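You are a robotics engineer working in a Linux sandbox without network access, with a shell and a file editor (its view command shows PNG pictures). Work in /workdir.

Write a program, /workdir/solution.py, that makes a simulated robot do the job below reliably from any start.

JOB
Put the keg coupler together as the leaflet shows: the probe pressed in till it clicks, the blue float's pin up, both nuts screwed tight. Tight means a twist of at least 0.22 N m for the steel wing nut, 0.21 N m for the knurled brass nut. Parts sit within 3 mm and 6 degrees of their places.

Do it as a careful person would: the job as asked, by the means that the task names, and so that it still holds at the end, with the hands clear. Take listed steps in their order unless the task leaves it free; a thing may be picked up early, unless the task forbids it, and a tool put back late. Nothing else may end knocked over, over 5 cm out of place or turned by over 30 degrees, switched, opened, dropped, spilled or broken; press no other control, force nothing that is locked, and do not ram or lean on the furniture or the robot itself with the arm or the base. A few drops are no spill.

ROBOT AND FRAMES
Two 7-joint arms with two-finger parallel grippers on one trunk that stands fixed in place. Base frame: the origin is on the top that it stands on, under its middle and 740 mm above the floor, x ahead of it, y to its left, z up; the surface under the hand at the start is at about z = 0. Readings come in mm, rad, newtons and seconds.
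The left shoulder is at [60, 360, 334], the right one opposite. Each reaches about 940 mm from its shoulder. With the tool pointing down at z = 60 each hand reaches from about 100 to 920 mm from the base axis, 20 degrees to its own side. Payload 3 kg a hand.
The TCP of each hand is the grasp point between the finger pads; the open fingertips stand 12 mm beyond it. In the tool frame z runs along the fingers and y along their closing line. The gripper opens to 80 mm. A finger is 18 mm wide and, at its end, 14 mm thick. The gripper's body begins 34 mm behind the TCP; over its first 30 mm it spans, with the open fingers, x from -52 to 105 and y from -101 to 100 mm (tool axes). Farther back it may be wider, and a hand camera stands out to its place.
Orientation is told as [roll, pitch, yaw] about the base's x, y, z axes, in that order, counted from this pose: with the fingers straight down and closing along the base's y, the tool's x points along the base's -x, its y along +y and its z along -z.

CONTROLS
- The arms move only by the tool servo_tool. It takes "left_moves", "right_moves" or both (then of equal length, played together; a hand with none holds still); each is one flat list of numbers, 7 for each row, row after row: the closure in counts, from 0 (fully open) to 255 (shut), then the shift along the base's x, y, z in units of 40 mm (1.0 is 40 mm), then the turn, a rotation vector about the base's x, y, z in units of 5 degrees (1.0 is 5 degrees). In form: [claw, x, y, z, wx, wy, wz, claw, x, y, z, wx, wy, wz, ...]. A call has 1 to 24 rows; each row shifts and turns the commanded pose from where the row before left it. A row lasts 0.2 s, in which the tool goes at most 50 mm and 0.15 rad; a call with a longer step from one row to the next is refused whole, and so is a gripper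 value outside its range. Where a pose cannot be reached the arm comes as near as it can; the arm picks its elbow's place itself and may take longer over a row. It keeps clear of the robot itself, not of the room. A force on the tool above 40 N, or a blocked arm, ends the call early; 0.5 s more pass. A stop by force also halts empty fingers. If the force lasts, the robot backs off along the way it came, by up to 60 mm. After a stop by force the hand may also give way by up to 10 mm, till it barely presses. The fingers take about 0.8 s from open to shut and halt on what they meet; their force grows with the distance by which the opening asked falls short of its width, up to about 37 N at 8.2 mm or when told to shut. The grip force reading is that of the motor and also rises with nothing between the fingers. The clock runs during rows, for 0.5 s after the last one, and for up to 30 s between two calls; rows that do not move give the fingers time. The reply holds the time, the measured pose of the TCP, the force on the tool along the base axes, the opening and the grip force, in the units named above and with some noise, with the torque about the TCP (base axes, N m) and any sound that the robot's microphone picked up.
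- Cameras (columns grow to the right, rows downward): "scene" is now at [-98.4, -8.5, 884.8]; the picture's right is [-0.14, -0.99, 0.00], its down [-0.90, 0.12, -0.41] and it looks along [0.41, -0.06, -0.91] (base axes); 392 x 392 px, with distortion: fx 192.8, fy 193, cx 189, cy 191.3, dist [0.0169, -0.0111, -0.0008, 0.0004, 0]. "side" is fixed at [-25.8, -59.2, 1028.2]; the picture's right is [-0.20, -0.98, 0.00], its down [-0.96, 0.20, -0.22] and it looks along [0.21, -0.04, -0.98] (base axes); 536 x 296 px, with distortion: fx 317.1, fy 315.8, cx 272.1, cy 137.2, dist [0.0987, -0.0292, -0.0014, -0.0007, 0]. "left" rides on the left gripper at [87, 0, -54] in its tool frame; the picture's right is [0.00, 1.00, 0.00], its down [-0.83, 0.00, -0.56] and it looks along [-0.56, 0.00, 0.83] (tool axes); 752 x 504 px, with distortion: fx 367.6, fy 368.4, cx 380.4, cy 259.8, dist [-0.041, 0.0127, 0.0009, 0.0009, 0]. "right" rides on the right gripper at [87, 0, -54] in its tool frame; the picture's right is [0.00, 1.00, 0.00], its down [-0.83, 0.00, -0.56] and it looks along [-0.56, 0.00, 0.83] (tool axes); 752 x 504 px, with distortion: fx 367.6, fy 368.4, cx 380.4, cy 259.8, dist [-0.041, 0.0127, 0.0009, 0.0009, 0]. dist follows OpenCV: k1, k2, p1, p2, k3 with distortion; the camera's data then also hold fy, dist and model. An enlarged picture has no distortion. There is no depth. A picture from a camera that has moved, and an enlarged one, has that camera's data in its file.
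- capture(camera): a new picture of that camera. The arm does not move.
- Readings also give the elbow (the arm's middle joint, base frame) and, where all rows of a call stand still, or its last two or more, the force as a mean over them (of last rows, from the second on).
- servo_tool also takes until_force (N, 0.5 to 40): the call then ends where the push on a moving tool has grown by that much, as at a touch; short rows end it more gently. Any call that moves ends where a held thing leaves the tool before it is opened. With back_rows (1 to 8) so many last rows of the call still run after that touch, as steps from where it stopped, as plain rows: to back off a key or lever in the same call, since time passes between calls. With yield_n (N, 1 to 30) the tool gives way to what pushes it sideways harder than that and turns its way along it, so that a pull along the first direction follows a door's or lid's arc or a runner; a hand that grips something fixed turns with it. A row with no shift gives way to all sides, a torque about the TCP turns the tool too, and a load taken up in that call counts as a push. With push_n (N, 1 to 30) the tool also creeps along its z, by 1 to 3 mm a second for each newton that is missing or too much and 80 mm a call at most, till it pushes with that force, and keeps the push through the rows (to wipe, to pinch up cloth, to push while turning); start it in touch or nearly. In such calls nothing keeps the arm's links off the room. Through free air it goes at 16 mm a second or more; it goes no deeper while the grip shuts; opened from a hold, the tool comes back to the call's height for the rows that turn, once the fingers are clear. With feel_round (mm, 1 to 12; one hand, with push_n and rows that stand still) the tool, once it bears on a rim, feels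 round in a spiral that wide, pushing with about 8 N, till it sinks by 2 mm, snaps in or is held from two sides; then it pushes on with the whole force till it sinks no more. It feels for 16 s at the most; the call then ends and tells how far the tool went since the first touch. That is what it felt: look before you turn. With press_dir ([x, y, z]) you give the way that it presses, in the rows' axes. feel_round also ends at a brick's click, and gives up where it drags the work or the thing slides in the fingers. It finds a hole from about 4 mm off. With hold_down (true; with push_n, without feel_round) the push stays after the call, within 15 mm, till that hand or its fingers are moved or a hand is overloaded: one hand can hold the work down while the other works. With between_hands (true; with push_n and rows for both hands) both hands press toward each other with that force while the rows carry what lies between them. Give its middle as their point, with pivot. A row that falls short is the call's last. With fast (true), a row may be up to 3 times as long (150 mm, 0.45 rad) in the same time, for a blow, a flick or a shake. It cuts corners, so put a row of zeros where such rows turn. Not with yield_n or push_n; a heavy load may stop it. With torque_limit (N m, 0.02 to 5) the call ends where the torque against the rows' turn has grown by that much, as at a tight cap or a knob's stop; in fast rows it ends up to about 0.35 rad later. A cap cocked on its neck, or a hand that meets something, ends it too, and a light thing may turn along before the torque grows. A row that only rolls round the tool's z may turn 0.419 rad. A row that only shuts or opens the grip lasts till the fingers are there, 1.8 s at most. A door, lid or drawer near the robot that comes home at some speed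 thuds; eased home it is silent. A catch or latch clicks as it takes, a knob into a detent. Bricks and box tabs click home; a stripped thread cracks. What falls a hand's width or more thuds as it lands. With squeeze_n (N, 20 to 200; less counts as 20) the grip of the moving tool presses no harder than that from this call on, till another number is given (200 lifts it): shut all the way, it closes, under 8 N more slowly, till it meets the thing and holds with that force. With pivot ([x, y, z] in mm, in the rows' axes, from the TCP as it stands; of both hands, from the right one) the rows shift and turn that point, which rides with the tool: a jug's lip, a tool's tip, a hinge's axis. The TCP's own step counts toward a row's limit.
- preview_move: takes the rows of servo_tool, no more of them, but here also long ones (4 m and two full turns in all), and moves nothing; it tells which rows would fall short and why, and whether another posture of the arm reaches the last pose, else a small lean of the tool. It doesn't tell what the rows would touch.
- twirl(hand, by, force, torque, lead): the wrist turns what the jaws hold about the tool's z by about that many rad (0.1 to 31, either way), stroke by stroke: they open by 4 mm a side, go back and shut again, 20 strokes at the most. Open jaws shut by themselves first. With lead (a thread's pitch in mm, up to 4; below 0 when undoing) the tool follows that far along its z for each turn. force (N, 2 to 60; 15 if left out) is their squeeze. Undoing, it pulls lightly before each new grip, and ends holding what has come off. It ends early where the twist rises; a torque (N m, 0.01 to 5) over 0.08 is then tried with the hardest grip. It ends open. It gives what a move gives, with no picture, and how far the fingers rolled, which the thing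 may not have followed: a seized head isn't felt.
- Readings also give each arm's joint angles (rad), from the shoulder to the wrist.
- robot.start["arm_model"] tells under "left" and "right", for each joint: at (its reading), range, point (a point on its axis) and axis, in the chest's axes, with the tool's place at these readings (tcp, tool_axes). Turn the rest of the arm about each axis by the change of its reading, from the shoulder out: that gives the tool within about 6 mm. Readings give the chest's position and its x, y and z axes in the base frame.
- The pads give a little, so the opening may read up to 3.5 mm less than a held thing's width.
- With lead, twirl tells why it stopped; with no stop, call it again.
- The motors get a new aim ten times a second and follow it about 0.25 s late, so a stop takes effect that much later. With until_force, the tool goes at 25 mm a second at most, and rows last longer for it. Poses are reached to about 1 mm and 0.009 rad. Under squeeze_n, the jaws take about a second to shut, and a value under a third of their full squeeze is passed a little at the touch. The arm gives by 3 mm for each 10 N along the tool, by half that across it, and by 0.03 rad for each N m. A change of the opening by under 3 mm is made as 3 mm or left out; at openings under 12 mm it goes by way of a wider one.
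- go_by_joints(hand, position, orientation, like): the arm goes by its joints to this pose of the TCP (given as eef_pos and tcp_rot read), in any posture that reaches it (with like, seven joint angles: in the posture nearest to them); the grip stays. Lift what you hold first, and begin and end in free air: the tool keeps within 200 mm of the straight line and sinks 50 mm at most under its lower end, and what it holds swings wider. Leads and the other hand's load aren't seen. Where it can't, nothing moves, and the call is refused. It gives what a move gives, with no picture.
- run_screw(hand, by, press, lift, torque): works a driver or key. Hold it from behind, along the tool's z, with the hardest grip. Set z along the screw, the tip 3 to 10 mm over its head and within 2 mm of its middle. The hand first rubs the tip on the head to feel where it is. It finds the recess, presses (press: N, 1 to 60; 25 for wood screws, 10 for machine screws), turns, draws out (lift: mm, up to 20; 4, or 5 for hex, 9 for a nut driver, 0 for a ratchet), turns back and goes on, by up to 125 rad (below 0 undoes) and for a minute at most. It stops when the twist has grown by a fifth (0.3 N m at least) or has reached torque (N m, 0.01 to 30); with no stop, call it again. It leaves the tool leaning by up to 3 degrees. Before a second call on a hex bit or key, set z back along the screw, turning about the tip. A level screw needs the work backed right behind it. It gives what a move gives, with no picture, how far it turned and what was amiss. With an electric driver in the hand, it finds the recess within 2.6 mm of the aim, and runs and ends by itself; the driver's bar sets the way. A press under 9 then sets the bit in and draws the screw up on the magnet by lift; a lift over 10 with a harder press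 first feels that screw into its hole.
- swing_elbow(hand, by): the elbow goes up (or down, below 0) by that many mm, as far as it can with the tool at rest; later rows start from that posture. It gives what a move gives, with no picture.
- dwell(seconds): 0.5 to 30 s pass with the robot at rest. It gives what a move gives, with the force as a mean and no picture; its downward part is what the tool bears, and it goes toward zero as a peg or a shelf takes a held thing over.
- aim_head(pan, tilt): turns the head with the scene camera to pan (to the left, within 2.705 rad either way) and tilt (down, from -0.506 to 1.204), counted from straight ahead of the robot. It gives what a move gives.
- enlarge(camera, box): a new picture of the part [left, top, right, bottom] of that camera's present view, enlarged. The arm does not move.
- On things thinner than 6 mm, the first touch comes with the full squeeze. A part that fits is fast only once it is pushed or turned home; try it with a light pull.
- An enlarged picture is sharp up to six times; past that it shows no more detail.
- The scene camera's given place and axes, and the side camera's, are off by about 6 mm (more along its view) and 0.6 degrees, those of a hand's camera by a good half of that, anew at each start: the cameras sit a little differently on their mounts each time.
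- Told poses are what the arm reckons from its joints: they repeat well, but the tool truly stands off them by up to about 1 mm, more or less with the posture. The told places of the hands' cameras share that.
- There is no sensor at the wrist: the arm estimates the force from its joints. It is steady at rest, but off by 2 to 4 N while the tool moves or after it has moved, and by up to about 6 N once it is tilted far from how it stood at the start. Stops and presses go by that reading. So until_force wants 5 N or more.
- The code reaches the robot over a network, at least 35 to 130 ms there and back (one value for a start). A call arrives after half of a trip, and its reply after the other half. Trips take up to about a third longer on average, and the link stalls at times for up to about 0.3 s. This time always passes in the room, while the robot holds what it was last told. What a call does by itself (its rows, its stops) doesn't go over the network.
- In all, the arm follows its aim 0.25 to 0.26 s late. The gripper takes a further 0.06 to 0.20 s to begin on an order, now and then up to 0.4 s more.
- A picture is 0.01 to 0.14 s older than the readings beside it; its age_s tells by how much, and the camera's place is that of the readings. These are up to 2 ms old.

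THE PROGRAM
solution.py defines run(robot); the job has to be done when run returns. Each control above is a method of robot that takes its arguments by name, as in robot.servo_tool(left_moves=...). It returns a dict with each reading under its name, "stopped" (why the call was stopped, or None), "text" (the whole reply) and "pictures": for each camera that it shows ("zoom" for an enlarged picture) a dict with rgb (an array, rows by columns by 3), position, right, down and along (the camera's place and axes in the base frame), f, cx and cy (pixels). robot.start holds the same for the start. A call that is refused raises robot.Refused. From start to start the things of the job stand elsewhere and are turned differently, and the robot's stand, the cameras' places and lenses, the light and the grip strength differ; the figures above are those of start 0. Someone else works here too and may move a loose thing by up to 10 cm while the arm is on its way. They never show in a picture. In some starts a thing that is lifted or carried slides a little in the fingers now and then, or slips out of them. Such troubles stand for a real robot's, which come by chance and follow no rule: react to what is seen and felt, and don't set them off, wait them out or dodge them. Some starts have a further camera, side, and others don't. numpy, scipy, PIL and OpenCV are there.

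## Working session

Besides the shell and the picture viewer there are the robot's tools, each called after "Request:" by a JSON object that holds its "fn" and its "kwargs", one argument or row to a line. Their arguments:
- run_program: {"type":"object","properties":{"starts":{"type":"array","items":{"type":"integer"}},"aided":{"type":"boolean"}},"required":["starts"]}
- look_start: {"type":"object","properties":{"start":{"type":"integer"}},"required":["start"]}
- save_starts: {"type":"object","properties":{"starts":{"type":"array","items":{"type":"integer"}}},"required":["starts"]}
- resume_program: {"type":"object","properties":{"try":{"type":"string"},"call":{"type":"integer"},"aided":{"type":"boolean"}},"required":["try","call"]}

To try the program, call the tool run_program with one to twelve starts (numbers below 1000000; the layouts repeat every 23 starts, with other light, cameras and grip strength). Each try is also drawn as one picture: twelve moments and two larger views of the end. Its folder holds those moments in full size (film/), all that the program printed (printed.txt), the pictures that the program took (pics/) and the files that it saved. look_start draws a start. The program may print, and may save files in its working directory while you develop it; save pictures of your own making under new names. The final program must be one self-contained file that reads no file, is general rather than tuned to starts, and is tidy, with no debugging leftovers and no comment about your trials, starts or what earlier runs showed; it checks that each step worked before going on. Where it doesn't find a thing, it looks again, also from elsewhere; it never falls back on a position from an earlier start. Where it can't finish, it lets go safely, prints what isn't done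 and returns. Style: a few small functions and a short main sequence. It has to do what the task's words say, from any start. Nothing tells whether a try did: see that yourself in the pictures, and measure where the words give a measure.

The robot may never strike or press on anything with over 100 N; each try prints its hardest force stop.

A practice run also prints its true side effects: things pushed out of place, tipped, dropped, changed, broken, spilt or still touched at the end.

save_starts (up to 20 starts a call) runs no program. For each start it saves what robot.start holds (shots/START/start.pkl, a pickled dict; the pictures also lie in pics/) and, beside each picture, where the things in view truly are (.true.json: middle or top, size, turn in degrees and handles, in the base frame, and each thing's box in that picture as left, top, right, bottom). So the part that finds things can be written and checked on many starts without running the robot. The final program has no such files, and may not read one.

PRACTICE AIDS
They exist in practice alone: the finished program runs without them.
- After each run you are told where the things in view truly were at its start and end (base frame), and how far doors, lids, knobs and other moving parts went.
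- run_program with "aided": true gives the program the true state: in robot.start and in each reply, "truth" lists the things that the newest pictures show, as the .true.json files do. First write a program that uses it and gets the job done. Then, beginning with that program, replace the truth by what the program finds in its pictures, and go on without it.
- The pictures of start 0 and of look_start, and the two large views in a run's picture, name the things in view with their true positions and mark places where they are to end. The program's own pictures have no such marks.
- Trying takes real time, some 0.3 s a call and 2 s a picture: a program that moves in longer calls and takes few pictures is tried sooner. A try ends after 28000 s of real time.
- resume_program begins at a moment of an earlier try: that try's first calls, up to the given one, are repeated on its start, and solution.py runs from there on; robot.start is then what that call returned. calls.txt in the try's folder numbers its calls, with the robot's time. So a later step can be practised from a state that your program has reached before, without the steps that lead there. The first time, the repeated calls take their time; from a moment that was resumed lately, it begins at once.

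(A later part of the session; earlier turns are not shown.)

```bash
cd /workdir/dev; ls; wc -l p*.py; cat p1*.py p2.py
```

```text
ba.py
ba2.py
base.py
e_conf.py
e_find.py
e_grip.py
e_plan.py
e_rank.py
e_sits.py
ed.py
fing.py
lib0.py
logs.py
meas.py
meas2.py
meas3.py
mk
mkdata.py
mont.py
old
p1.py
p2.py
p2_old.py
p2b.py
p2b_old.py
p3.py
p3_old.py
p4.py
p5.py
par
refine.py
res
show.py
sim.py
t1.py
tw
x1.py
x_log.py
x_res.py
x_survey.py
x_t1.py
   93 p1.py
  247 p2.py
  195 p2_old.py
  111 p2b.py
   45 p2b_old.py
  249 p3.py
  177 p3_old.py
  268 p4.py
  285 p5.py
 1670 total
"""Assembles the keg coupler as its leaflet shows.

The hand cameras are calibrated on the fingers, every part is found by
fitting its outline to pictures, and every move is checked against a model of the surroundings.
Lengths are in mm. A pose is a 4 x 4 matrix; a part's own z runs from its foot to its top.
"""
from collections import namedtuple
from itertools import cycle, product

import cv2
import numpy as np
from scipy.spatial.distance import cdist
from scipy.spatial.transform import Rotation

UP = np.array([0.0, 0.0, 1.0])
RANDOM = np.random.default_rng(0)


class Trouble(Exception):
    """A step did not go as planned."""


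# ---------------------------------------------------------------- geometry

def unit(v):
    return v / (np.linalg.norm(v, axis=-1, keepdims=True) + 1e-12)


def pose(position=(0, 0, 0), rotation=np.eye(3)):
    T = np.eye(4)
    T[:3, :3], T[:3, 3] = rotation, position
    return T


def turn(axis, degrees):
    return Rotation.from_rotvec(np.radians(degrees) * unit(np.asarray(axis, float))).as_matrix()


def apply(T, points):
    return np.asarray(points, float) @ T[:3, :3].T + T[:3, 3]


def shifted(T, shift):
    return pose(T[:3, 3] + shift, T[:3, :3])


def pointing(yaw, pitch=0.0):
    """Tool orientation: fingers down, pitched about their closing line, turned about the vertical."""
    return turn(UP, yaw) @ turn([0, 1, 0], pitch) @ np.diag([-1.0, 1.0, -1.0])


def spokes(angles):
    return np.c_[np.cos(angles), np.sin(angles), 0 * angles]


def dotted(a, b, step):
    count = int(np.linalg.norm(b - a) / step) + 1
    return a + (b - a) * (np.arange(count)[:, None] + 0.5) / count


def corners(low_high):
    return lattice(*np.transpose(low_high))


def column(a, b, radius, step=15):
    """Balls (x, y, z, radius) along a line."""
    count = int(np.linalg.norm(np.subtract(b, a)) / step) + 2
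    return np.c_[np.linspace(a, b, count), np.full(count, radius)]


def lattice(*axes):
    return np.stack(np.meshgrid(*axes), -1).reshape(-1, 3)


def turned(T, degrees, point, axis=UP):
    """The pose after a turn about an axis through a point."""
    return pose(point, turn(axis, degrees)) @ shifted(T, -point)


def spun(T, like, step=0.01):
    """The pose T, turned in steps about its own z till it is most like another."""
    spin = T[:3, :3].T @ like[:3, :3]
    degrees = np.degrees(np.arctan2(spin[1, 0] - spin[0, 1], spin[0, 0] + spin[1, 1]))
    return T @ pose(rotation=turn(UP, step * round(degrees / step)))


def heading(T, axis=0):
    """The direction of one of a pose's axes as seen from above, in degrees."""
    return np.degrees(np.arctan2(T[1, axis], T[0, axis]))


def tilt_of(T):
    return np.degrees(np.arccos(np.clip(T[2, 2], -1, 1)))


# ---------------------------------------------------------------- seeing

# Logs of red over green and of green over blue, their spread, the most green, and how much a white glint counts.
Colour = namedtuple("Colour", "red green spread brightest glare", defaults=(9, 0))


def edge_map(image):
    """Each pixel's edge as a vector at twice the edge's angle, and its strength."""
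    gx, gy = (cv2.Scharr(image, -1, dx, 1 - dx) / 32 for dx in (1, 0))
    xx, yy, xy = (cv2.transform(a * b, np.full((1, 3), 1 / 3)) for a, b in ((gx, gx), (gy, gy), (gx, gy)))
    strength = np.sqrt(xx + yy) + 1e-6
    return np.dstack([(xx - yy) / strength, 2 * xy / strength]), strength


def likeness(logs, colour):
    """How near log colours come to a colour."""
    red, green, blue = np.moveaxis(logs, -1, 0)
    hue = np.exp(((red - green - colour.red) ** 2 + (green - blue - colour.green) ** 2) / (-2 * colour.spread ** 2))
    return np.maximum(hue / (1 + np.exp(6 * (green - colour.brightest))), np.float32(colour.glare) * (green > 5.58))


class View:
    """A picture with its camera and its edges; what lies behind the covers (boxes' corners) is left out."""

    def __init__(self, picture, camera, covers=()):
        K = np.array([[picture["f"], 0, picture["cx"]], [0, picture.get("fy", picture["f"]), picture["cy"]], [0, 0, 1]])
        rgb = cv2.undistort(picture["rgb"], K, np.array(picture.get("dist", [0] * 5), float))
        self.eye, self.matrix = camera[:3, 3], K @ np.linalg.inv(camera)[:3]
        self.logs = cv2.GaussianBlur(np.log(rgb.astype(np.float32) + 20), (0, 0), 0.7)
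        self.edges, strength = edge_map(self.logs)
        self.focal, self.faint = picture["f"], 1.5 * np.median(strength) + 0.004
        self.open = np.pad(np.ones(np.subtract(strength.shape, 10), np.float32), 5)
        for cover in covers:
            cv2.fillConvexPoly(self.open, cv2.convexHull(np.int32(self.project(cover))), 0)
        self.lines = self.edges * (self.open / (strength + self.faint))[..., None]

    def project(self, points):
        scaled = points @ self.matrix[:, :3].T + self.matrix[:, 3]
        return scaled[..., :2] / np.maximum(scaled[..., 2:], 1)

    def sample(self, image, points):
        return cv2.remap(image, self.project(points).astype(np.float32), None, cv2.INTER_LINEAR)

    def shows(self, points):
        return self.sample(self.open, points[None])[0] > 0.5

    def nearest_edges(self, points, tangents, reach):
        """For points on lines: the direction across, how far along it an edge lies, and how clear that is."""
        normals, pixels = unit(np.cross(tangents, points - self.eye)), self.project(points)
        tx, ty = unit(self.project(points + tangents / 10) - pixels).T
        size = 0.1 / (np.abs(((self.project(points + normals / 10) - pixels) * np.c_[-ty, tx]).sum(1)) + 1e-6)
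        spread = max(reach / np.median(size), 1.0)
        steps = np.arange(-int(2 * spread) - 2, int(2 * spread) + 3)
        edges = self.sample(self.edges, points[:, None] + np.outer(size, steps)[..., None] * normals[:, None])
        profile = (edges * np.c_[ty * ty - tx * tx, -2 * tx * ty][:, None]).sum(2)
        before, here, after = profile[:, :-2], profile[:, 1:-1], profile[:, 2:]
        clear = (here > np.maximum(np.maximum(before, after), 0)) * here ** 2 / (here ** 2 + self.faint ** 2)
        place = steps[1:-1] + np.clip((after - before) / (4 * here - 2 * before - 2 * after + 1e-9), -1, 1)
        clear *= np.exp(-(place / spread) ** 2 / 2)
        best = np.arange(len(points)), (clear * np.abs(here) ** 0.2).argmax(1)
        return normals, place[best] * size, clear[best]


class Shape:
    """A turned body, given by its profile of (radius, height) points, with further rings and lines on it."""

    def __init__(self, profile=((0, 0), (0, 1)), rings=(), lines=(), balls=(), colour=None, core=None, step=0.8):
        profile, self.colour, self.round = np.array(profile, float), colour, not len(lines)
        self.profile, (self.radius, self.length) = profile, profile.max(0)
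        self.centre = (profile[:, 1].min() + self.length) / 2 * UP
        skin = [spokes(np.linspace(0, 2 * np.pi, 3 + int(r / step), endpoint=False)) * r + z * UP
                for a, b in zip(profile, profile[1:]) for r, z in [a, *dotted(a, b, 6 * step)[1:]]]
        self.balls = np.vstack([np.pad(np.vstack(skin), [(0, 0), (0, 1)]), *balls])
        self.size = (np.linalg.norm(self.balls[:, :3] - self.centre, axis=1) + self.balls[:, 3]).max()
        inside = np.zeros((int(self.length * 10) + 20, int(self.radius * 10) + 10), np.uint8)
        cv2.fillPoly(inside, [np.int32(np.round(profile * 10) + [0, 10])], 1)
        self.inside = cv2.erode(inside, np.ones((5, 5))) > 0
        sides = np.diff(profile, axis=0)
        bends = (unit(sides) * np.roll(unit(sides), 1, axis=0)).sum(1) < 0.9
        edges = []
        for radius, height in [*profile[:-1][bends & (profile[:-1, 0] > 0)], *rings]:
            out = spokes(np.linspace(0, 2 * np.pi, 8 + int(5 * radius / step), endpoint=False))
            edges.append(np.stack([out * radius + height * UP, np.cross(UP, out)], 1))
        for line in lines:
            for a, b in zip(np.array(line[:-1], float), np.array(line[1:], float)):
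                edges.append([[point, unit(b - a)] for point in dotted(a, b, step)])
        self.edges = np.concatenate(edges)
        self.flanks = np.array([[*point, side[0] / side[1]] for corner, side in zip(profile, sides)
                                if side[1] > 0.5 and corner[0] > 0
                                for point in dotted(corner, corner + side, step)]).reshape(-1, 3)
        if core is None and colour:
            z, r = RANDOM.permutation(np.argwhere(self.inside))[:40].T / 10
            core = spokes(np.arange(40) * 2.4) * 0.7 * r[:, None] + np.outer(z - 1, UP)
        self.core, self.crown = core, self

    def middle(self, T):
        return apply(T, self.centre)

    def solid(self, T):
        return np.c_[apply(T, self.balls[:, :3]), self.balls[:, 3]]

    def outline(self, T, eye):
        """The points and directions of the edges that an eye sees of this shape at pose T."""
        eye, (r, z, slope), edges = (eye - T[:3, 3]) @ T[:3, :3], self.flanks.T, [self.edges]
        cosine = (r + slope * (eye[2] - z)) / (np.hypot(*eye[:2]) + 1e-6)
        for side in (-1, 1):
            out = spokes(np.arctan2(eye[1], eye[0]) + side * np.arccos(np.clip(cosine, -1, 1)))
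            limb = np.stack([out * r[:, None] + np.outer(z, UP), unit(out * slope[:, None] + UP)], 1)
            edges.append(limb[np.abs(cosine) < 1])
        points, tangents = np.concatenate(edges).transpose(1, 0, 2)
        ways = np.arange(0.7, self.length + 2 * self.radius, 0.7 + self.length / 50)
        rays = points[:, None] + unit(eye - points)[:, None] * ways[:, None]
        rows = np.clip(rays[..., 2] * 10 + 10.5, 0, len(self.inside) - 1).astype(int)
        columns = np.minimum(np.hypot(rays[..., 0], rays[..., 1]) * 10 + 0.5, self.inside.shape[1] - 1).astype(int)
        seen = ~self.inside[rows, columns].any(1)
        return apply(T, points[seen]), tangents[seen] @ T[:3, :3].T

    def painted(self, T, views):
        """How much of the shape at pose T shows its colour."""
        if self.colour is None:
            return 1.0
        core = apply(T, self.core)
        marks = [likeness(view.sample(view.logs, core[None])[0], self.colour)[view.shows(core)] for view in views]
        return np.concatenate([[0], *marks]).mean()


def fit(shape, T, views, freedom, reach=1.5):
    """Moves the pose till the outline lies on the views' edges; also tells which share of it then does.

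    Each row of freedom is a shift and a turn about the shape's middle by which the pose may be off.
    """
    freedom, moved, share = np.array(freedom, float), np.zeros(len(freedom)), 0.0
    for reach in np.geomspace(reach, 0.1, 9):
        middle, found = shape.middle(T), [np.zeros((0, 8))]
        for view in views:
            points, tangents = shape.outline(T, view.eye)
            shown = view.shows(points)
            if shown.any():
                normals, offsets, clear = view.nearest_edges(points[shown], tangents[shown], reach)
                found.append(np.c_[normals, np.cross(points[shown] - middle, normals), offsets, clear])
        found = np.vstack(found)
        if len(found) < 12:
            return T, 0.0
        J, offsets, clear, step = found[:, :6] @ freedom.T, found[:, 6], found[:, 7], 0 * moved
        noise = np.median(np.abs(offsets[clear >= np.median(clear)])) + 0.03
        for scale in (3, 1.5, 1):
            weights = clear / ((scale * noise) ** 2 + (offsets - J @ step) ** 2) / 10
            step = np.linalg.solve((J.T * weights) @ J + np.eye(len(step)), (J.T * weights) @ offsets - moved)
        moved, (shift, spin), share = moved + step, (step @ freedom).reshape(2, 3), clear.sum() / (len(clear) + 10)
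        T = pose(middle + shift, Rotation.from_rotvec(spin).as_matrix()) @ shifted(T, -middle)
    return T, share


def best_fit(shape, starts, views, freedom, reach=1.5):
    """Of the fits from these poses the one that shows best in outline and colour, and its score."""
    fits = [fit(shape, T, views, freedom, reach) for T in starts]
    return max(((T, share * shape.painted(T, views) ** 0.5) for T, share in fits), key=lambda found: found[1])


def search(shape, starts, shifts, views, step):
    """These poses, each at the shift (they are step mm apart) where its outline meets most edges; the best first."""
    scores = np.zeros((len(starts), len(shifts)))
    for view in views:
        blur = 0.5 * step * view.focal / np.linalg.norm(shape.middle(starts[0]) - view.eye)
        lines = cv2.GaussianBlur(view.lines, (0, 0), blur)
        for score, T in zip(scores, starts):
            points, tangents = (a[np.linspace(0, len(a) - 1, 120).astype(int)] for a in shape.outline(T, view.eye))
            tx, ty = unit(view.project(points + tangents / 10) - view.project(points)).T
            found = view.sample(lines, points + shifts[:, None]).reshape(len(shifts), -1)
            score += found @ np.c_[ty * ty - tx * tx, -2 * tx * ty].ravel()
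    return [shifted(starts[k], shifts[scores[k].argmax()]) for k in np.argsort(-scores.max(1))]


def locate(shape, T, views, span):
    """A resting part's pose within span mm of a guess, however it is turned, and a score of how well it shows."""
    upright, across = abs(T[2, 2]) > 0.95, np.linspace(-span, span, 21)
    starts = [turned(T, yaw, shape.middle(T)) for yaw in range(0, 360, 360 if upright and shape.round else 6)]
    starts = search(shape, starts, lattice(across, across, [0]), views, span / 10)[:6]
    freedom = np.diag([3, 3, 1 if views[1:] else 0.1, 0, 0, 0.1] if upright else [3, 3, 3, 0.05, 0.05, 0.1])
    return best_fit(shape, [T, *starts], views, freedom, 1 + span / 15)


class Overview:
    """Several views laid over each other as seen from above, level by level."""

    def __init__(self, views, low=(-130, -470), high=(620, 510), step=1.5):
        self.views, self.low, self.step, self.levels = views, low, step, {}
        self.grid = np.dstack(np.meshgrid(*(np.arange(a, b, step) for a, b in zip(low, high)), [0.0]))

    def outside(self, T, x, y):
        return (np.abs(apply(np.linalg.inv(T), self.grid))[..., :2] > [x, y]).any(-1)

    def away(self, point, distance):
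        return np.linalg.norm(self.grid[..., :2] - point[:2], axis=-1) > distance

    def level(self, z, colour):
        """The views' mean edges at height z, or how like and how unlike a colour they are."""
        if (z, colour) not in self.levels:
            total, count = 0, 0.4
            for view in self.views:
                warp = view.matrix @ [[self.step, 0, self.low[0]], [0, self.step, self.low[1]], [0, 0, z], [0, 0, 1]]
                logs, shown = (cv2.warpPerspective(image, warp, self.grid.shape[1::-1], flags=cv2.WARP_INVERSE_MAP + 1)
                               for image in (view.logs, view.open))
                if colour:
                    marks = np.abs(likeness(logs, colour) - np.float32([0, 1])[:, None, None])
                else:
                    edges, strength = edge_map(logs)
                    marks = cv2.GaussianBlur(edges / (strength + 0.04)[..., None], (0, 0), 0.7).transpose(2, 0, 1)
                total, count = total + marks * shown, count + shown
            self.levels[z, colour] = np.ascontiguousarray(total / count)
        return self.levels[z, colour]

    def match(self, points, weights, colour=None):
        """The weighted mean of the levels at these points, for each shift of them across the table."""
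        total = np.zeros(self.grid.shape[:2], np.float32)
        for (x, y, z), weight in zip(np.round(points / [self.step, self.step, 2]).astype(int), weights.tolist()):
            (rows, to_rows), (columns, to_columns) = (
                [slice(max(d, 0), max(size + min(d, 0), 0)) for d in (shift, -shift)]
                for shift, size in zip((y, x), total.shape))
            for marks, factor in zip(self.level(2 * z, colour), weight):
                total[to_rows, to_columns] += marks[rows, columns] * factor
        return total / len(points)

    def guesses(self, shape, rests, count, free=True):
        """The poses at which the shape, in one of its ways to rest, best matches in outline and colour."""
        scores = []
        for T in rests:
            points, tangents = shape.outline(T, 5000 * UP)
            flat = np.flatnonzero(np.abs(tangents[:, 2]) < 0.95)
            chosen = flat[np.linspace(0, len(flat) - 1, 60).astype(int)]
            tx, ty = unit(tangents[chosen, :2]).T
            scores.append(free * (self.match(points[chosen], np.c_[ty * ty - tx * tx, -2 * tx * ty]).clip(0) + 0.06))
            if shape.colour:
                ways, middle = spokes(np.arange(25) * np.pi / 12), shape.middle(T)
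                rim = points[(points @ ways.T).argmax(0)] * [1, 1, 0] + 7 * ways + middle[2] * UP
                rim = np.vstack([dotted(a, b, 2) for a, b in zip(rim, rim[1:])])
                samples = np.vstack([apply(T, shape.core[:12]), rim[np.arange(12) * len(rim) // 12]])
                scores[-1] *= (self.match(samples, np.repeat([[2, 0], [0, 1.4]], 12, 0), shape.colour) - 0.6).clip(0) ** 2
        scores, found, apart = np.array(scores), [], int(max(10, shape.length / 4, shape.radius) / self.step)
        for _ in range(count):
            k, y, x = np.unravel_index(scores.argmax(), scores.shape)
            found.append(shifted(rests[k], self.grid[y, x]))
            alike = [abs(T[2, 2] - rests[k][2, 2]) < 0.2 for T in rests]
            scores[alike, max(y - apart, 0):y + apart + 1, max(x - apart, 0):x + apart + 1] = -1
        return found
```

```bash
cd /workdir/dev; cat p2b.py p3.py
```

```text
# ---------------------------------------------------------------- the things

GREY, BLACK, BLUE = Colour(0.06, 0.05, 0.14), Colour(0.04, 0.03, 0.16, brightest=4.6), Colour(-0.2, -0.33, 0.19)
RED, BRASS = Colour(0.9, 0.08, 0.25), Colour(0.25, 0.65, 0.2, glare=0.6)


class Part(Shape):
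    """A part to be fitted. It rests at one of its tilts, or upright in a holder with its foot at the socket height.

    From tilts of 180 degrees and more it has to be turned over before it can be fitted.
    Holds are the places on its axis where it can be gripped, as (height, width, cost); depth tells how far past the
    TCP such a place comes to lie. Once the part is fitted only its crown shows, from the sunk height up.
    """

    def __init__(self, name, profile, holds, depth, tilts, socket=None, sunk=0, soft=False, **looks):
        super().__init__(profile, **looks)
        self.name, self.holds, self.depth, self.tilts, self.socket, self.soft = name, holds, depth, tilts, socket, soft
        if sunk:
            self.crown = Shape(np.maximum(profile, [0, sunk]), colour=self.colour)

    def bottom(self, T):
        return (self.solid(T) @ [0, 0, 1, -1]).min()

    def resting(self, tilt):
        """Poses on the table at this tilt, with the middle over the origin."""
        T = pose(rotation=turn([0, 1, 0], tilt))
        T = shifted(T, -self.middle(T) * [1, 1, 0] - self.bottom(T) * UP)
        count = 1 if self.round and tilt % 180 == 0 else 12 + int(self.length / 2.5)
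        return [turned(T, yaw, 0 * UP) for yaw in np.arange(count) * 360 / count]


def box(x, y, z, middle=(0, 0)):
    return [(middle[0] + x * a, middle[1] + y * b, z) for a, b in ((1, 1), (-1, 1), (-1, -1), (1, -1), (1, 1))]


def circle(radius, centre):
    return spokes(np.linspace(0, 2 * np.pi, 25)) * radius + centre


def slab(low, high, radius):
    """Balls that fill a level rectangle."""
    inner = [np.linspace(a + radius, b - radius, int((b - a) / 7)) for a, b in zip(low[:2], high)]
    return np.pad(lattice(*inner, low[2:]), [(0, 0), (0, 1)], constant_values=radius)


def finger_covers(width):
    pad = corners([[-9, width / 2, -6.5], [9, width / 2 + 14.5, 11]])
    shank = np.vstack([corners([[-10, 8, -8], [10, 15, -6]]), corners([[-11, 22, -34], [11, 32, -34]])]) + [0, width / 2, 0]
    return [part * [1, side, 1] for part in (pad, shank) for side in (1, -1)]


FINGER_EDGES = np.array([
    [[7, 0.5, 10.3], [7, 7.8, 10.52]], [[8.85, 9.49, 4], [8.85, 9.47, -6]], [[9.05, 14.22, 4], [8.95, 14.37, -6]],
    [[9.27, 17.15, -9.23], [10.4, 24.41, -21.76]], [[7.7, 8.04, -6.65], [-7.8, 8.04, -6.65]],
    [[-9.11, 8.85, -7.95], [-9.6, 12.62, -14.55]], [[-9, 0.42, -5.93], [-9, 7.21, -6.12]],
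    [[-8.67, 0.02, -1.5], [-8.7, 0.08, -6]]])
PROBE = Part("steel probe",
             [(0, 8), (4, 8), (4, 0), (8.5, 0), (10, 1.5), (10, 56), (14, 56), (14, 62), (11, 62), (11.1, 83.4), (10.1, 84),
              (9.6, 82.8), (9.6, 81.7), (7, 81.7), (6.3, 80.8), (6.3, 60), (0, 60)],
             holds=[(73, 22, 0), (81, 22, 2), (59, 28, 3), (45, 20, 7), (33, 20, 8), (21, 20, 9), (9, 20, 10)],
             depth=3, tilts=(86, 0), sunk=56, rings=[(10.1, z) for z in (13, 15, 39, 41)], colour=GREY, step=1.2)
FLOAT = Part("blue float", [(0, 0), (4, 0), (5.7, 2.7), (5.7, 19), (3.2, 23.1), (3.2, 26), (0, 26)],
             holds=[(16, 11.4, 0), (8, 11.4, 9)], depth=5, tilts=(0, 90), colour=BLUE)
FLOAT.crown = Shape([(0, 29), (6.3, 29), (6.3, 31), (0, 31)], colour=BLUE)    # the probe's mouth, blue once the float is in
SEAL = Part("black seal", [(5.3, 0), (9, 0), (9, 5), (5.3, 5), (4.5, 4.2), (4.5, 0.8), (5.3, 0)],
            holds=[(2.5, 18, 0)], depth=11.6, tilts=(0,), socket=25, soft=True, colour=BLACK,
            core=spokes(np.arange(24) * 2.4) * 7 + 4.5 * UP)
STEEL_TAIL = Part("steel hose tail",
                  [(3, 0), (4, 0), (4, 3.9), (9.8, 3.9), (9.8, 6.9), (4.4, 6.9), (4.4, 23), (5, 23), (4.1, 30), (5, 30),
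                   (4.1, 37), (5, 37), (4.1, 44), (3, 44), (3, 0)],
                  holds=[(30, 10, 0), (38, 10, 2), (5, 19.6, 9)], depth=3, tilts=(98, 180), socket=21, sunk=3.9, colour=GREY)
WING_NUT = Part("steel wing nut",
                [(11.5, 0), (14, 0), (15, 0.8), (15, 16.5), (14, 17.5), (5.6, 17.5), (5.6, 14.8), (11.5, 14.8), (11.5, 0)],
                holds=[(11, 30, 0)], depth=7, tilts=(0, 180, 270),
                lines=[[(2.2 * b, y * a, z) for y, z in ((15.5, 16.5), (23.5, 20.5), (27, 20.5), (28.4, 18), (26.6, 6.3),
                                                         (22.3, 4.6), (15.5, 3))] for a in (1, -1) for b in (1, -1)],
                balls=[column([0, 17 * a, z], [0, 26 * a, z], 2.5, 4) for z in (7, 12, 18) for a in (1, -1)], colour=GREY)
VALVE = Part("red valve",
             [(0, 0), (2.5, 0), (5.8, 7), (5.8, 15), (9.5, 15), (9.5, 20), (5.2, 20), (4.5, 19.4), (4.5, 13), (0, 13)],
             holds=[(17.5, 19, 0), (9, 11.6, 9)], depth=9, tilts=(0, 180, 65), sunk=15, soft=True, colour=RED,
             core=spokes(np.arange(24) * 2.4) * np.tile([[7.3], [7.3], [3]], (8, 1)) + np.outer([17.5, 17.5, 9] * 8, UP))
BRASS_TAIL = Part("brass hose tail",
                  [(2.6, 0), (4, 0), (4, 4), (9.8, 4), (9.8, 7), (4, 7), (4, 16.5), (4.6, 16.5), (3.7, 23.5), (4.6, 23.5),
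                   (3.7, 30.5), (4.6, 30.5), (3.7, 37.5), (2.6, 37.5), (2.6, 0)],
                  holds=[(25, 9.2, 0), (32, 9.2, 2), (5, 19.6, 9)], depth=3, tilts=(100, 180), socket=21, sunk=4, colour=BRASS)
BRASS_NUT = Part("knurled brass nut",
                 [(11.5, 0), (14.5, 0), (15.5, 0.8), (15.5, 18.5), (14.5, 19.5), (5.2, 19.5), (5.2, 16.8), (11.5, 16.8), (11.5, 0)],
                 holds=[(12, 31, 0)], depth=7, tilts=(0, 180, 90), colour=BRASS)
PARTS = [PROBE, FLOAT, SEAL, STEEL_TAIL, WING_NUT, VALVE, BRASS_TAIL, BRASS_NUT]
BORE = Shape([(10.5, 74), (19, 74), (19, 94.3), (17.5, 96), (11.5, 96), (10.5, 94.6), (10.5, 74)], colour=GREY)
PORT = Shape([(6.3, 66), (12.6, 66), (12.6, 72), (10.8, 72), (10.8, 88.5), (10.2, 90), (7.4, 90), (6.3, 89), (6.3, 66)], colour=GREY)
Seat = namedtuple("Seat", "socket base height home", defaults=(None,))    # heights of the foot: put in, and made fast
SEATS = {PROBE: Seat(BORE, BORE, 41.5, 40), FLOAT: Seat(BORE, PROBE, 90), SEAL: Seat(BORE, PROBE, 122),
         STEEL_TAIL: Seat(BORE, SEAL, 123), WING_NUT: Seat(BORE, STEEL_TAIL, 121, 115.5), VALVE: Seat(PORT, PORT, 75),
         BRASS_TAIL: Seat(PORT, VALVE, 91), BRASS_NUT: Seat(PORT, BRASS_TAIL, 87.5, 82)}
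COUPLER = Shape([(0, 8), (33, 8), (33, 30), (19, 40), (19, 94.8), (17.8, 96), (11.6, 96), (10.5, 95), (10.5, 60), (0, 60)],
                lines=[box(58, 80, 8, (0, -4)), circle(10.2, (0, -60, 90)), circle(6.8, (0, -60, 90))],
                balls=[slab([-58, -84, 5], [58, 76, 5], 3), column([0, 45, 81], [0, 108, 74], 11.5, 6),
                       column([0, -20, 52], [0, -60, 52], 10, 6), column([0, -60, 52], [0, -60, 79], 12.5, 4),
                       column([-20, 0, 62], [-48, 0, 62], 11, 6),
                       *[column([x, 25, 78], end, 6, 5) for x in (-23, 23) for end in ([x, -13, 82], [0, 42, 81])]],
                colour=GREY, core=np.array(box(45, 65, 8)[:4] * 3), step=2)
HOLDERS = [Shape(lines=[box(75, 25, 14)], balls=[slab([-75, -25, 12], [75, 25, 12], 2), slab([-75, -25, 5], [75, 25, 5], 2)],
                 colour=GREY, core=np.vstack([box(x, 16, 14)[:4] for x in (60, 35, 10)]), step=2) for _ in range(2)]
POST = Shape([(0, 0), (21, 0), (21, 300), (0, 300)], lines=[box(34, 35, 0)],
             balls=[column([0, 0, 0], [0, 0, 900], 25)], colour=GREY, step=4)
LEAFLET = Shape(lines=[[(56, -210, 265), (-93, -210, 1), (-93, 210, 1), (56, 210, 265)]],
                balls=[column([-83, y, 0], [66, y, 260], 14) for y in range(-200, 201, 20)],
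                colour=GREY, core=lattice([-82], np.linspace(-190, 190, 12), [20]), step=5)

# ---------------------------------------------------------------- arms

CAMERA_MOUNT = pose([87, 0, -54], np.array([[0, 1, 0], [-0.8267, 0, -0.5626], [-0.5626, 0, 0.8267]]).T)
HAND_BOXES = np.array([                       # low and high corners in the tool frame
    [[-21, -103, -135], [21, 103, -34]],      # body
    [[-52, -17, -85], [-21, 17, -45]],        # box on its back
    [[70, -16, -84], [108, 16, -47]],         # camera
    [[21, -6, -100], [70, 6, -72]],           # camera arm
    [[-45, -45, -290], [45, 45, -98]],        # wrist
    [[-25, -92, -175], [25, 92, -135]]], float)
FINGER_BOXES = np.array([[[-9, -1, -12], [9, 16, 9.5]], [[-6.5, -1, 9], [6.5, 16, 12]],
                         [[-11, 4, -34], [11, 27, -12]]], float)
MAST = np.vstack([column([0, 0, 70], [-170, 0, 850], 25, 25), column([-70, 0, 20], [0, 0, 20], 60, 35),
                  *[column([-30, y, 75], [58, y, 75], 22) for y in (-12, 12)]])
SIDE_WALL, BACK_WALL = 520, 700
PITCH = 1.81                                  # of both threads
PARKED = np.array([0, -0.9, 0, 2.1, 0, 1.95, -0.8])


def hand_boxes(width):
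    finger = FINGER_BOXES + [0, width / 2, 0]
    return np.concatenate([finger, np.sort(finger * [1, -1, 1], axis=1), HAND_BOXES])


def box_gaps(boxes, balls):
    """The least gap between boxes and balls."""
    outside = np.maximum(np.maximum(boxes[:, 0] - balls[:, None, :3], balls[:, None, :3] - boxes[:, 1]), 0)
    return (np.sqrt(np.einsum("ijk,ijk->ij", outside, outside)) - balls[:, 3:]).min(initial=60)


def hand_gaps(tools, width, balls, load=()):
    """For each tool pose, the least gap between the hand with its load and the balls, the table or the wall."""
    boxes, gaps = np.array([*hand_boxes(width), *load]), []
    middle, half = boxes.mean(1), np.ptp(boxes, axis=1) / 2
    for T in tools:
        local = np.c_[(balls[:, :3] - T[:3, 3]) @ T[:3, :3], balls[:, 3]]
        near = (np.abs(local[:, :3] - [28, 0, -115]) - local[:, 3:] < [140, 135, 225]).all(1)
        table = T[2, 3] + middle @ T[2, :3] - half @ np.abs(T[2, :3])
        wall = SIDE_WALL - T[1, 3] - middle @ T[1, :3] - half @ np.abs(T[1, :3])
        gaps.append(min(box_gaps(boxes, local[near]), wall.min(), table[6:].min(), 6 * table[:6].min() + 8))
    return np.array(gaps)


class Chain:
    """Kinematics of one arm, for many postures at once."""

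    def __init__(self, model, chest):
        self.rest, self.axes = np.array(model["at"]), unit(np.array(model["axis"]))
        self.points = np.array(model["point"]) + chest
        self.low, self.high = (np.array(model["range"]) + [0.1, -0.1]).T
        axes = Rotation.from_matrix(np.array(model["tool_axes"]).T).as_matrix()
        self.tool = pose(np.array(model["tcp"]) + chest, axes)

    def forward(self, q):
        """Tool poses, and the joints' places and axes."""
        T, points, axes = np.tile(np.eye(4), (len(q), 1, 1)), [], []
        for point, axis, angle in zip(self.points, self.axes, (q - self.rest).T):
            points.append(T[:, :3, :3] @ point + T[:, :3, 3])
            axes.append(T[:, :3, :3] @ axis)
            T[:, :3, :3] = T[:, :3, :3] @ Rotation.from_rotvec(np.outer(angle, axis)).as_matrix()
            T[:, :3, 3] = points[-1] - T[:, :3, :3] @ point
        return T @ self.tool, np.stack(points, 1), np.stack(axes, 1)

    def inverse(self, tools, q, steps=30):
        """Postures near q for these tool poses, and whether they reach them."""
        for _ in range(steps):
            T, points, axes = self.forward(q)
            spin = Rotation.from_matrix(tools[:, :3, :3] @ T[:, :3, :3].transpose(0, 2, 1)).as_rotvec()
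            error = np.c_[(tools - T)[:, :3, 3] / 300, spin]
            J = np.concatenate([np.cross(axes, T[:, None, :3, 3] - points) / 300, axes], 2)
            J *= np.where((q <= self.low) | (q >= self.high), 0.3, 1.0)[..., None]
            step = (J @ np.linalg.solve(J.transpose(0, 2, 1) @ J + 0.002 * np.eye(6), error[..., None]))[..., 0]
            q = np.clip(q + step / np.maximum(1, 2 * np.abs(step).max(1, keepdims=True)), self.low, self.high)
        return q, np.linalg.norm(error, axis=1) < 0.004

    def strain(self, q):
        """A cost for postures near the joints' limits, or with a straight wrist or twisted arm."""
        room = np.minimum(q - self.low, self.high - q)
        return (np.maximum(0.4 - room, 0).sum(1) + np.maximum(0.4 - np.abs(q[:, 5]), 0)) * 3 + (q[:, [2, 4]] ** 2).sum(1) * 0.3

    def links(self, q):
        """Balls that cover the arm from the shoulder to the wrist."""
        _, points, axes = self.forward(q)
        shoulder, upper, elbow, wrist, hand = (points[:, j] for j in (1, 2, 3, 5, 6))
        balls = [(shoulder + axes[:, 1] * s, 85) for s in (-65, 65)] + [(shoulder + (upper - shoulder) * t, 72) for t in (0.6, 1)]
        balls += [(elbow + axes[:, 3] * s, 65) for s in (-50, 50)]
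        balls += [(elbow + (wrist - elbow) * t, 70) for t in (0.25, 0.5)]
        balls += [(elbow + (wrist - elbow) * t + axes[:, 5] * s, 52) for t in (0.75, 1.0) for s in (-65, 0, 65)]
        balls += [(hand, 50)]
        return np.stack([np.c_[centre, np.full(len(q), radius)] for centre, radius in balls], 1)

    def link_gaps(self, q, balls):
        links = self.links(q)[:, 2:]
        gaps = [(cdist(arm[:, :3], balls[:, :3]) - arm[:, 3:] - balls[:, 3]).min() for arm in links]
        walls = np.minimum([BACK_WALL, SIDE_WALL] - links[..., :2], links[..., 2:3]) - links[..., 3:]
        return np.minimum(gaps, walls.min((1, 2)))


class Hand:
    """One arm with its gripper and camera."""

    def __init__(self, robot, name):
        self.robot, self.name, self.side = robot, name, 1 if name == "left" else -1
        self.chain = Chain(robot.start["arm_model"][name], np.array(robot.start["chest position"]))
        self.foot = column([60, 360 * self.side, 0], [60, 360 * self.side, 330], 103, 55)
        self.lens, self.mount = robot.start["pictures"].get(name), CAMERA_MOUNT
        self.opening, self.part, self.grip, self.bias, self.refuge = 80, None, None, None, None
        self.read(robot.start)

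    def read(self, reply):
        angles = Rotation.from_euler("xyz", reply[self.name + "_tcp_rot"]).as_matrix()
        self.tool = pose(reply[self.name + "_eef_pos"], angles @ pointing(0))
        self.q = np.array(reply[self.name + "_joint angles"])
        self.width, self.text = reply[self.name + "_width"], reply["text"]
        return reply["stopped"] or ""

    def holds(self):
        """Whether something may be between the fingers; their opening does not tell that of a soft part."""
        return self.width > self.opening + 3 or self.part is not None and self.part.soft

    def load(self):
        """The box round the held part, if there is one."""
        if self.part is None:
            return []
        balls = self.part.solid(self.grip)
        return [[(balls[:, :3] - balls[:, 3:]).min(0), (balls[:, :3] + balls[:, 3:]).max(0)]]

    def body(self, q):
        """The whole arm in a posture as balls, for the other arm to keep clear of."""
        hand = apply(self.chain.forward(q[None])[0][0], [*lattice([0], [-70, 0, 70], [-20, -90]), [80, 0, -65]])
        return np.vstack([self.foot, self.chain.links(q[None])[0], np.c_[hand, np.full(len(hand), 55)]])

    def move(self, shift=0 * UP, spin=0 * UP, step=30, rests=0, **limits):
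        """Shifts and turns (a vector in degrees) in rows of at most step mm, then rests; tells what stopped it."""
        claw, most = 255 * (1 - self.opening / 80), 20 if limits.get("fast") else 7
        count = int(min(24 - rests, np.ceil(max(np.linalg.norm(shift) / step, np.linalg.norm(spin) / most))))
        rows = [claw, *shift / 40 / max(count, 1), *spin / 5 / max(count, 1)] * count + [claw, 0, 0, 0, 0, 0, 0] * rests
        stopped = self.read(self.robot.servo_tool(**{self.name + "_moves": [float(v) for v in rows or [claw] + [0] * 6]}, **limits))
        expected = not count or "until_force" in limits or "torque_limit" in limits
        if stopped and ("left the tool" in stopped or not expected):
            raise Trouble(stopped)
        return stopped

    def servo(self, target, **options):
        """Moves straight from the measured pose to a target."""
        spin = Rotation.from_matrix(target[:3, :3] @ self.tool[:3, :3].T).as_rotvec(degrees=True)
        return self.move(target[:3, 3] - self.tool[:3, 3], spin, **options)

    def screw(self, degrees, **options):
        """Turns clockwise about the vertical and sinks by as much as a nut does."""
        return self.move(-degrees / 360 * PITCH * UP, -degrees * UP, **options)

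    def withdraw(self):
        """Leaves a narrow place the way the hand came in."""
        if self.refuge is not None and np.linalg.norm(self.refuge - self.tool[:3, 3]) > 4:
            self.servo(pose(self.refuge, self.tool[:3, :3]), step=10, rests=1)

    def open(self, width):
        self.opening = width
        if all(self.move(rests=2) for _ in range(3)):
            raise Trouble("the fingers are blocked")

    def picture(self, box=None):
        if box is None:
            return self.robot.capture(camera=self.name)["pictures"][self.name]
        return self.robot.enlarge(camera=self.name, box=[int(v) for v in box])["pictures"]["zoom"]

    def look(self, point=None, radius=0):
        """A view from the hand: the whole picture, or an enlarged one of a ball round a point."""
        camera, box, lens = self.tool @ self.mount, None, self.lens
        if point is not None:
            x, y, z = apply(np.linalg.inv(camera), point)
            half = np.clip(1.1 * lens["f"] * radius / z, 42, 250) * np.array([1.5, 1])
            centre = np.clip([lens["cx"] + lens["f"] * x / z, lens["cy"] + lens["f"] * y / z], half, [752, 504] - half)
            box = [*centre - half, *centre + half]
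        return View(self.picture(box), camera, [apply(self.tool, cover) for cover in finger_covers(self.width)])

    def calibrate(self):
        """Finds how the camera really sits on the hand, from the edges of the open fingers."""
        views = [View(self.picture(box), CAMERA_MOUNT) for box in ([20, 336, 271, 504], [490, 336, 741, 504])]
        finger = FINGER_EDGES + [0, self.width / 2, 0]
        fingers, across = Shape(lines=[*finger, *finger * [1, -1, 1]], step=0.7), np.arange(-8, 8.1, 0.5)
        starts = [pose(CAMERA_MOUNT[:3, 2] * along) for along in np.arange(-9, 9.1, 1.5)]
        starts = search(fingers, starts, lattice(across, across, [0]) @ CAMERA_MOUNT[:3, :3].T, views, 0.5)
        T, score = best_fit(fingers, starts[:3], views, np.diag([3, 3, 3, 0.005, 0.005, 0.005]))
        if score > 0.6:
            self.mount = np.linalg.inv(T) @ CAMERA_MOUNT

    def postures(self, tools, balls):
        """For each tool pose the best posture and its cost, which is infinite where there is none."""
        shoulders = (0.5, 0.2, 0), (0, 0.2, 0.7), (1.1, 0.2, -0.6), (0, -0.5, 0.8), (0.9, -0.6, 0), (0.3, -0.9, 1.2)
        seeds = [[*shoulder, 2.3, 0, 1.0, roll] for shoulder in shoulders for roll in (-2.2, 0.6)]
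        q, reached = self.chain.inverse(np.repeat(tools, len(seeds), 0), np.tile(seeds, (len(tools), 1)))
        gaps = np.full(len(q), -1.0)
        if reached.any():
            gaps[reached] = self.chain.link_gaps(q[reached], balls)
        cost = self.chain.strain(q) + np.maximum(60 - gaps, 0) / 12 + np.linalg.norm(q - self.q, axis=1) / 4
        cost = np.where(gaps > 5, cost, np.inf).reshape(len(tools), -1)
        return q.reshape(len(tools), -1, 7)[np.arange(len(tools)), cost.argmin(1)], cost.min(1)

    def route(self, goal, balls, direct):
        """Postures that lead to the goal through free air; ways are grown from both ends till two meet."""
        def gaps(q):
            tools = self.chain.forward(q)[0]
            return np.minimum(hand_gaps(tools, self.width, around, load), self.chain.link_gaps(q, balls)), tools[:, 2, 3]

        def free(a, b, rise):
            for count in (4, 2 + int(np.abs(b - a).max() * 20)):
                q = np.linspace(a, b, count)
                room, heights = gaps(q)
                needed = (end_gaps - 1 + 40 * np.abs(q[:, None] - ends).max(2)).min(1, initial=30)
                if (room < needed).any() or heights.min() < end_heights.min() - 10 or heights.max() > end_heights.max() + rise:
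                    return False
            return True

        around, ends, load = np.vstack([balls, self.foot]), np.array([self.q, goal]), self.load()
        (end_gaps, end_heights), trees = gaps(ends), ([[self.q]], [[goal]])
        if direct and free(*ends, 150):
            return [goal]
        for spread in np.linspace(0.15, 0.9, 600):
            via = self.q + (goal - self.q) * RANDOM.random() + spread * RANDOM.normal(size=7)
            via, met = np.clip(via, self.chain.low, self.chain.high), []
            for tree in trees:
                way = min(tree, key=lambda way: np.linalg.norm(way[-1] - via) + len(way) / 2)
                if free(way[-1], via, 700 * spread):
                    tree.append(way + [via])
                    met.append(way)
            if len(met) == 2:
                return [*met[0][1:], via, *met[1][::-1]]
        raise Trouble("no free way for the %s arm" % self.name)

    def travel(self, target, goal, balls):
        """Goes by the joints to a tool pose in the given posture, by another route where the robot refuses one."""
        for refusals in range(5):
            stops, self.refuge = [self.q], None
            for q in self.route(goal, balls, direct=not refusals):
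                stops += list(np.linspace(stops[-1], q, 2 + int(np.abs(q - stops[-1])[:6].max() / 0.9))[1:])
            try:
                for q, T in zip(stops[1:], [*self.chain.forward(np.array(stops))[0][1:-1], target]):
                    angles = Rotation.from_matrix(T[:3, :3] @ pointing(0).T).as_euler("xyz")
                    if self.read(self.robot.go_by_joints(hand=self.name, position=T[:3, 3].tolist(),
                                                         orientation=angles.tolist(), like=q.tolist())):
                        raise Trouble("the %s arm was stopped on its way" % self.name)
            except self.robot.Refused:
                continue
            self.refuge = target[:3, 3]
            return
        raise Trouble("the robot finds no way for the %s arm" % self.name)
```

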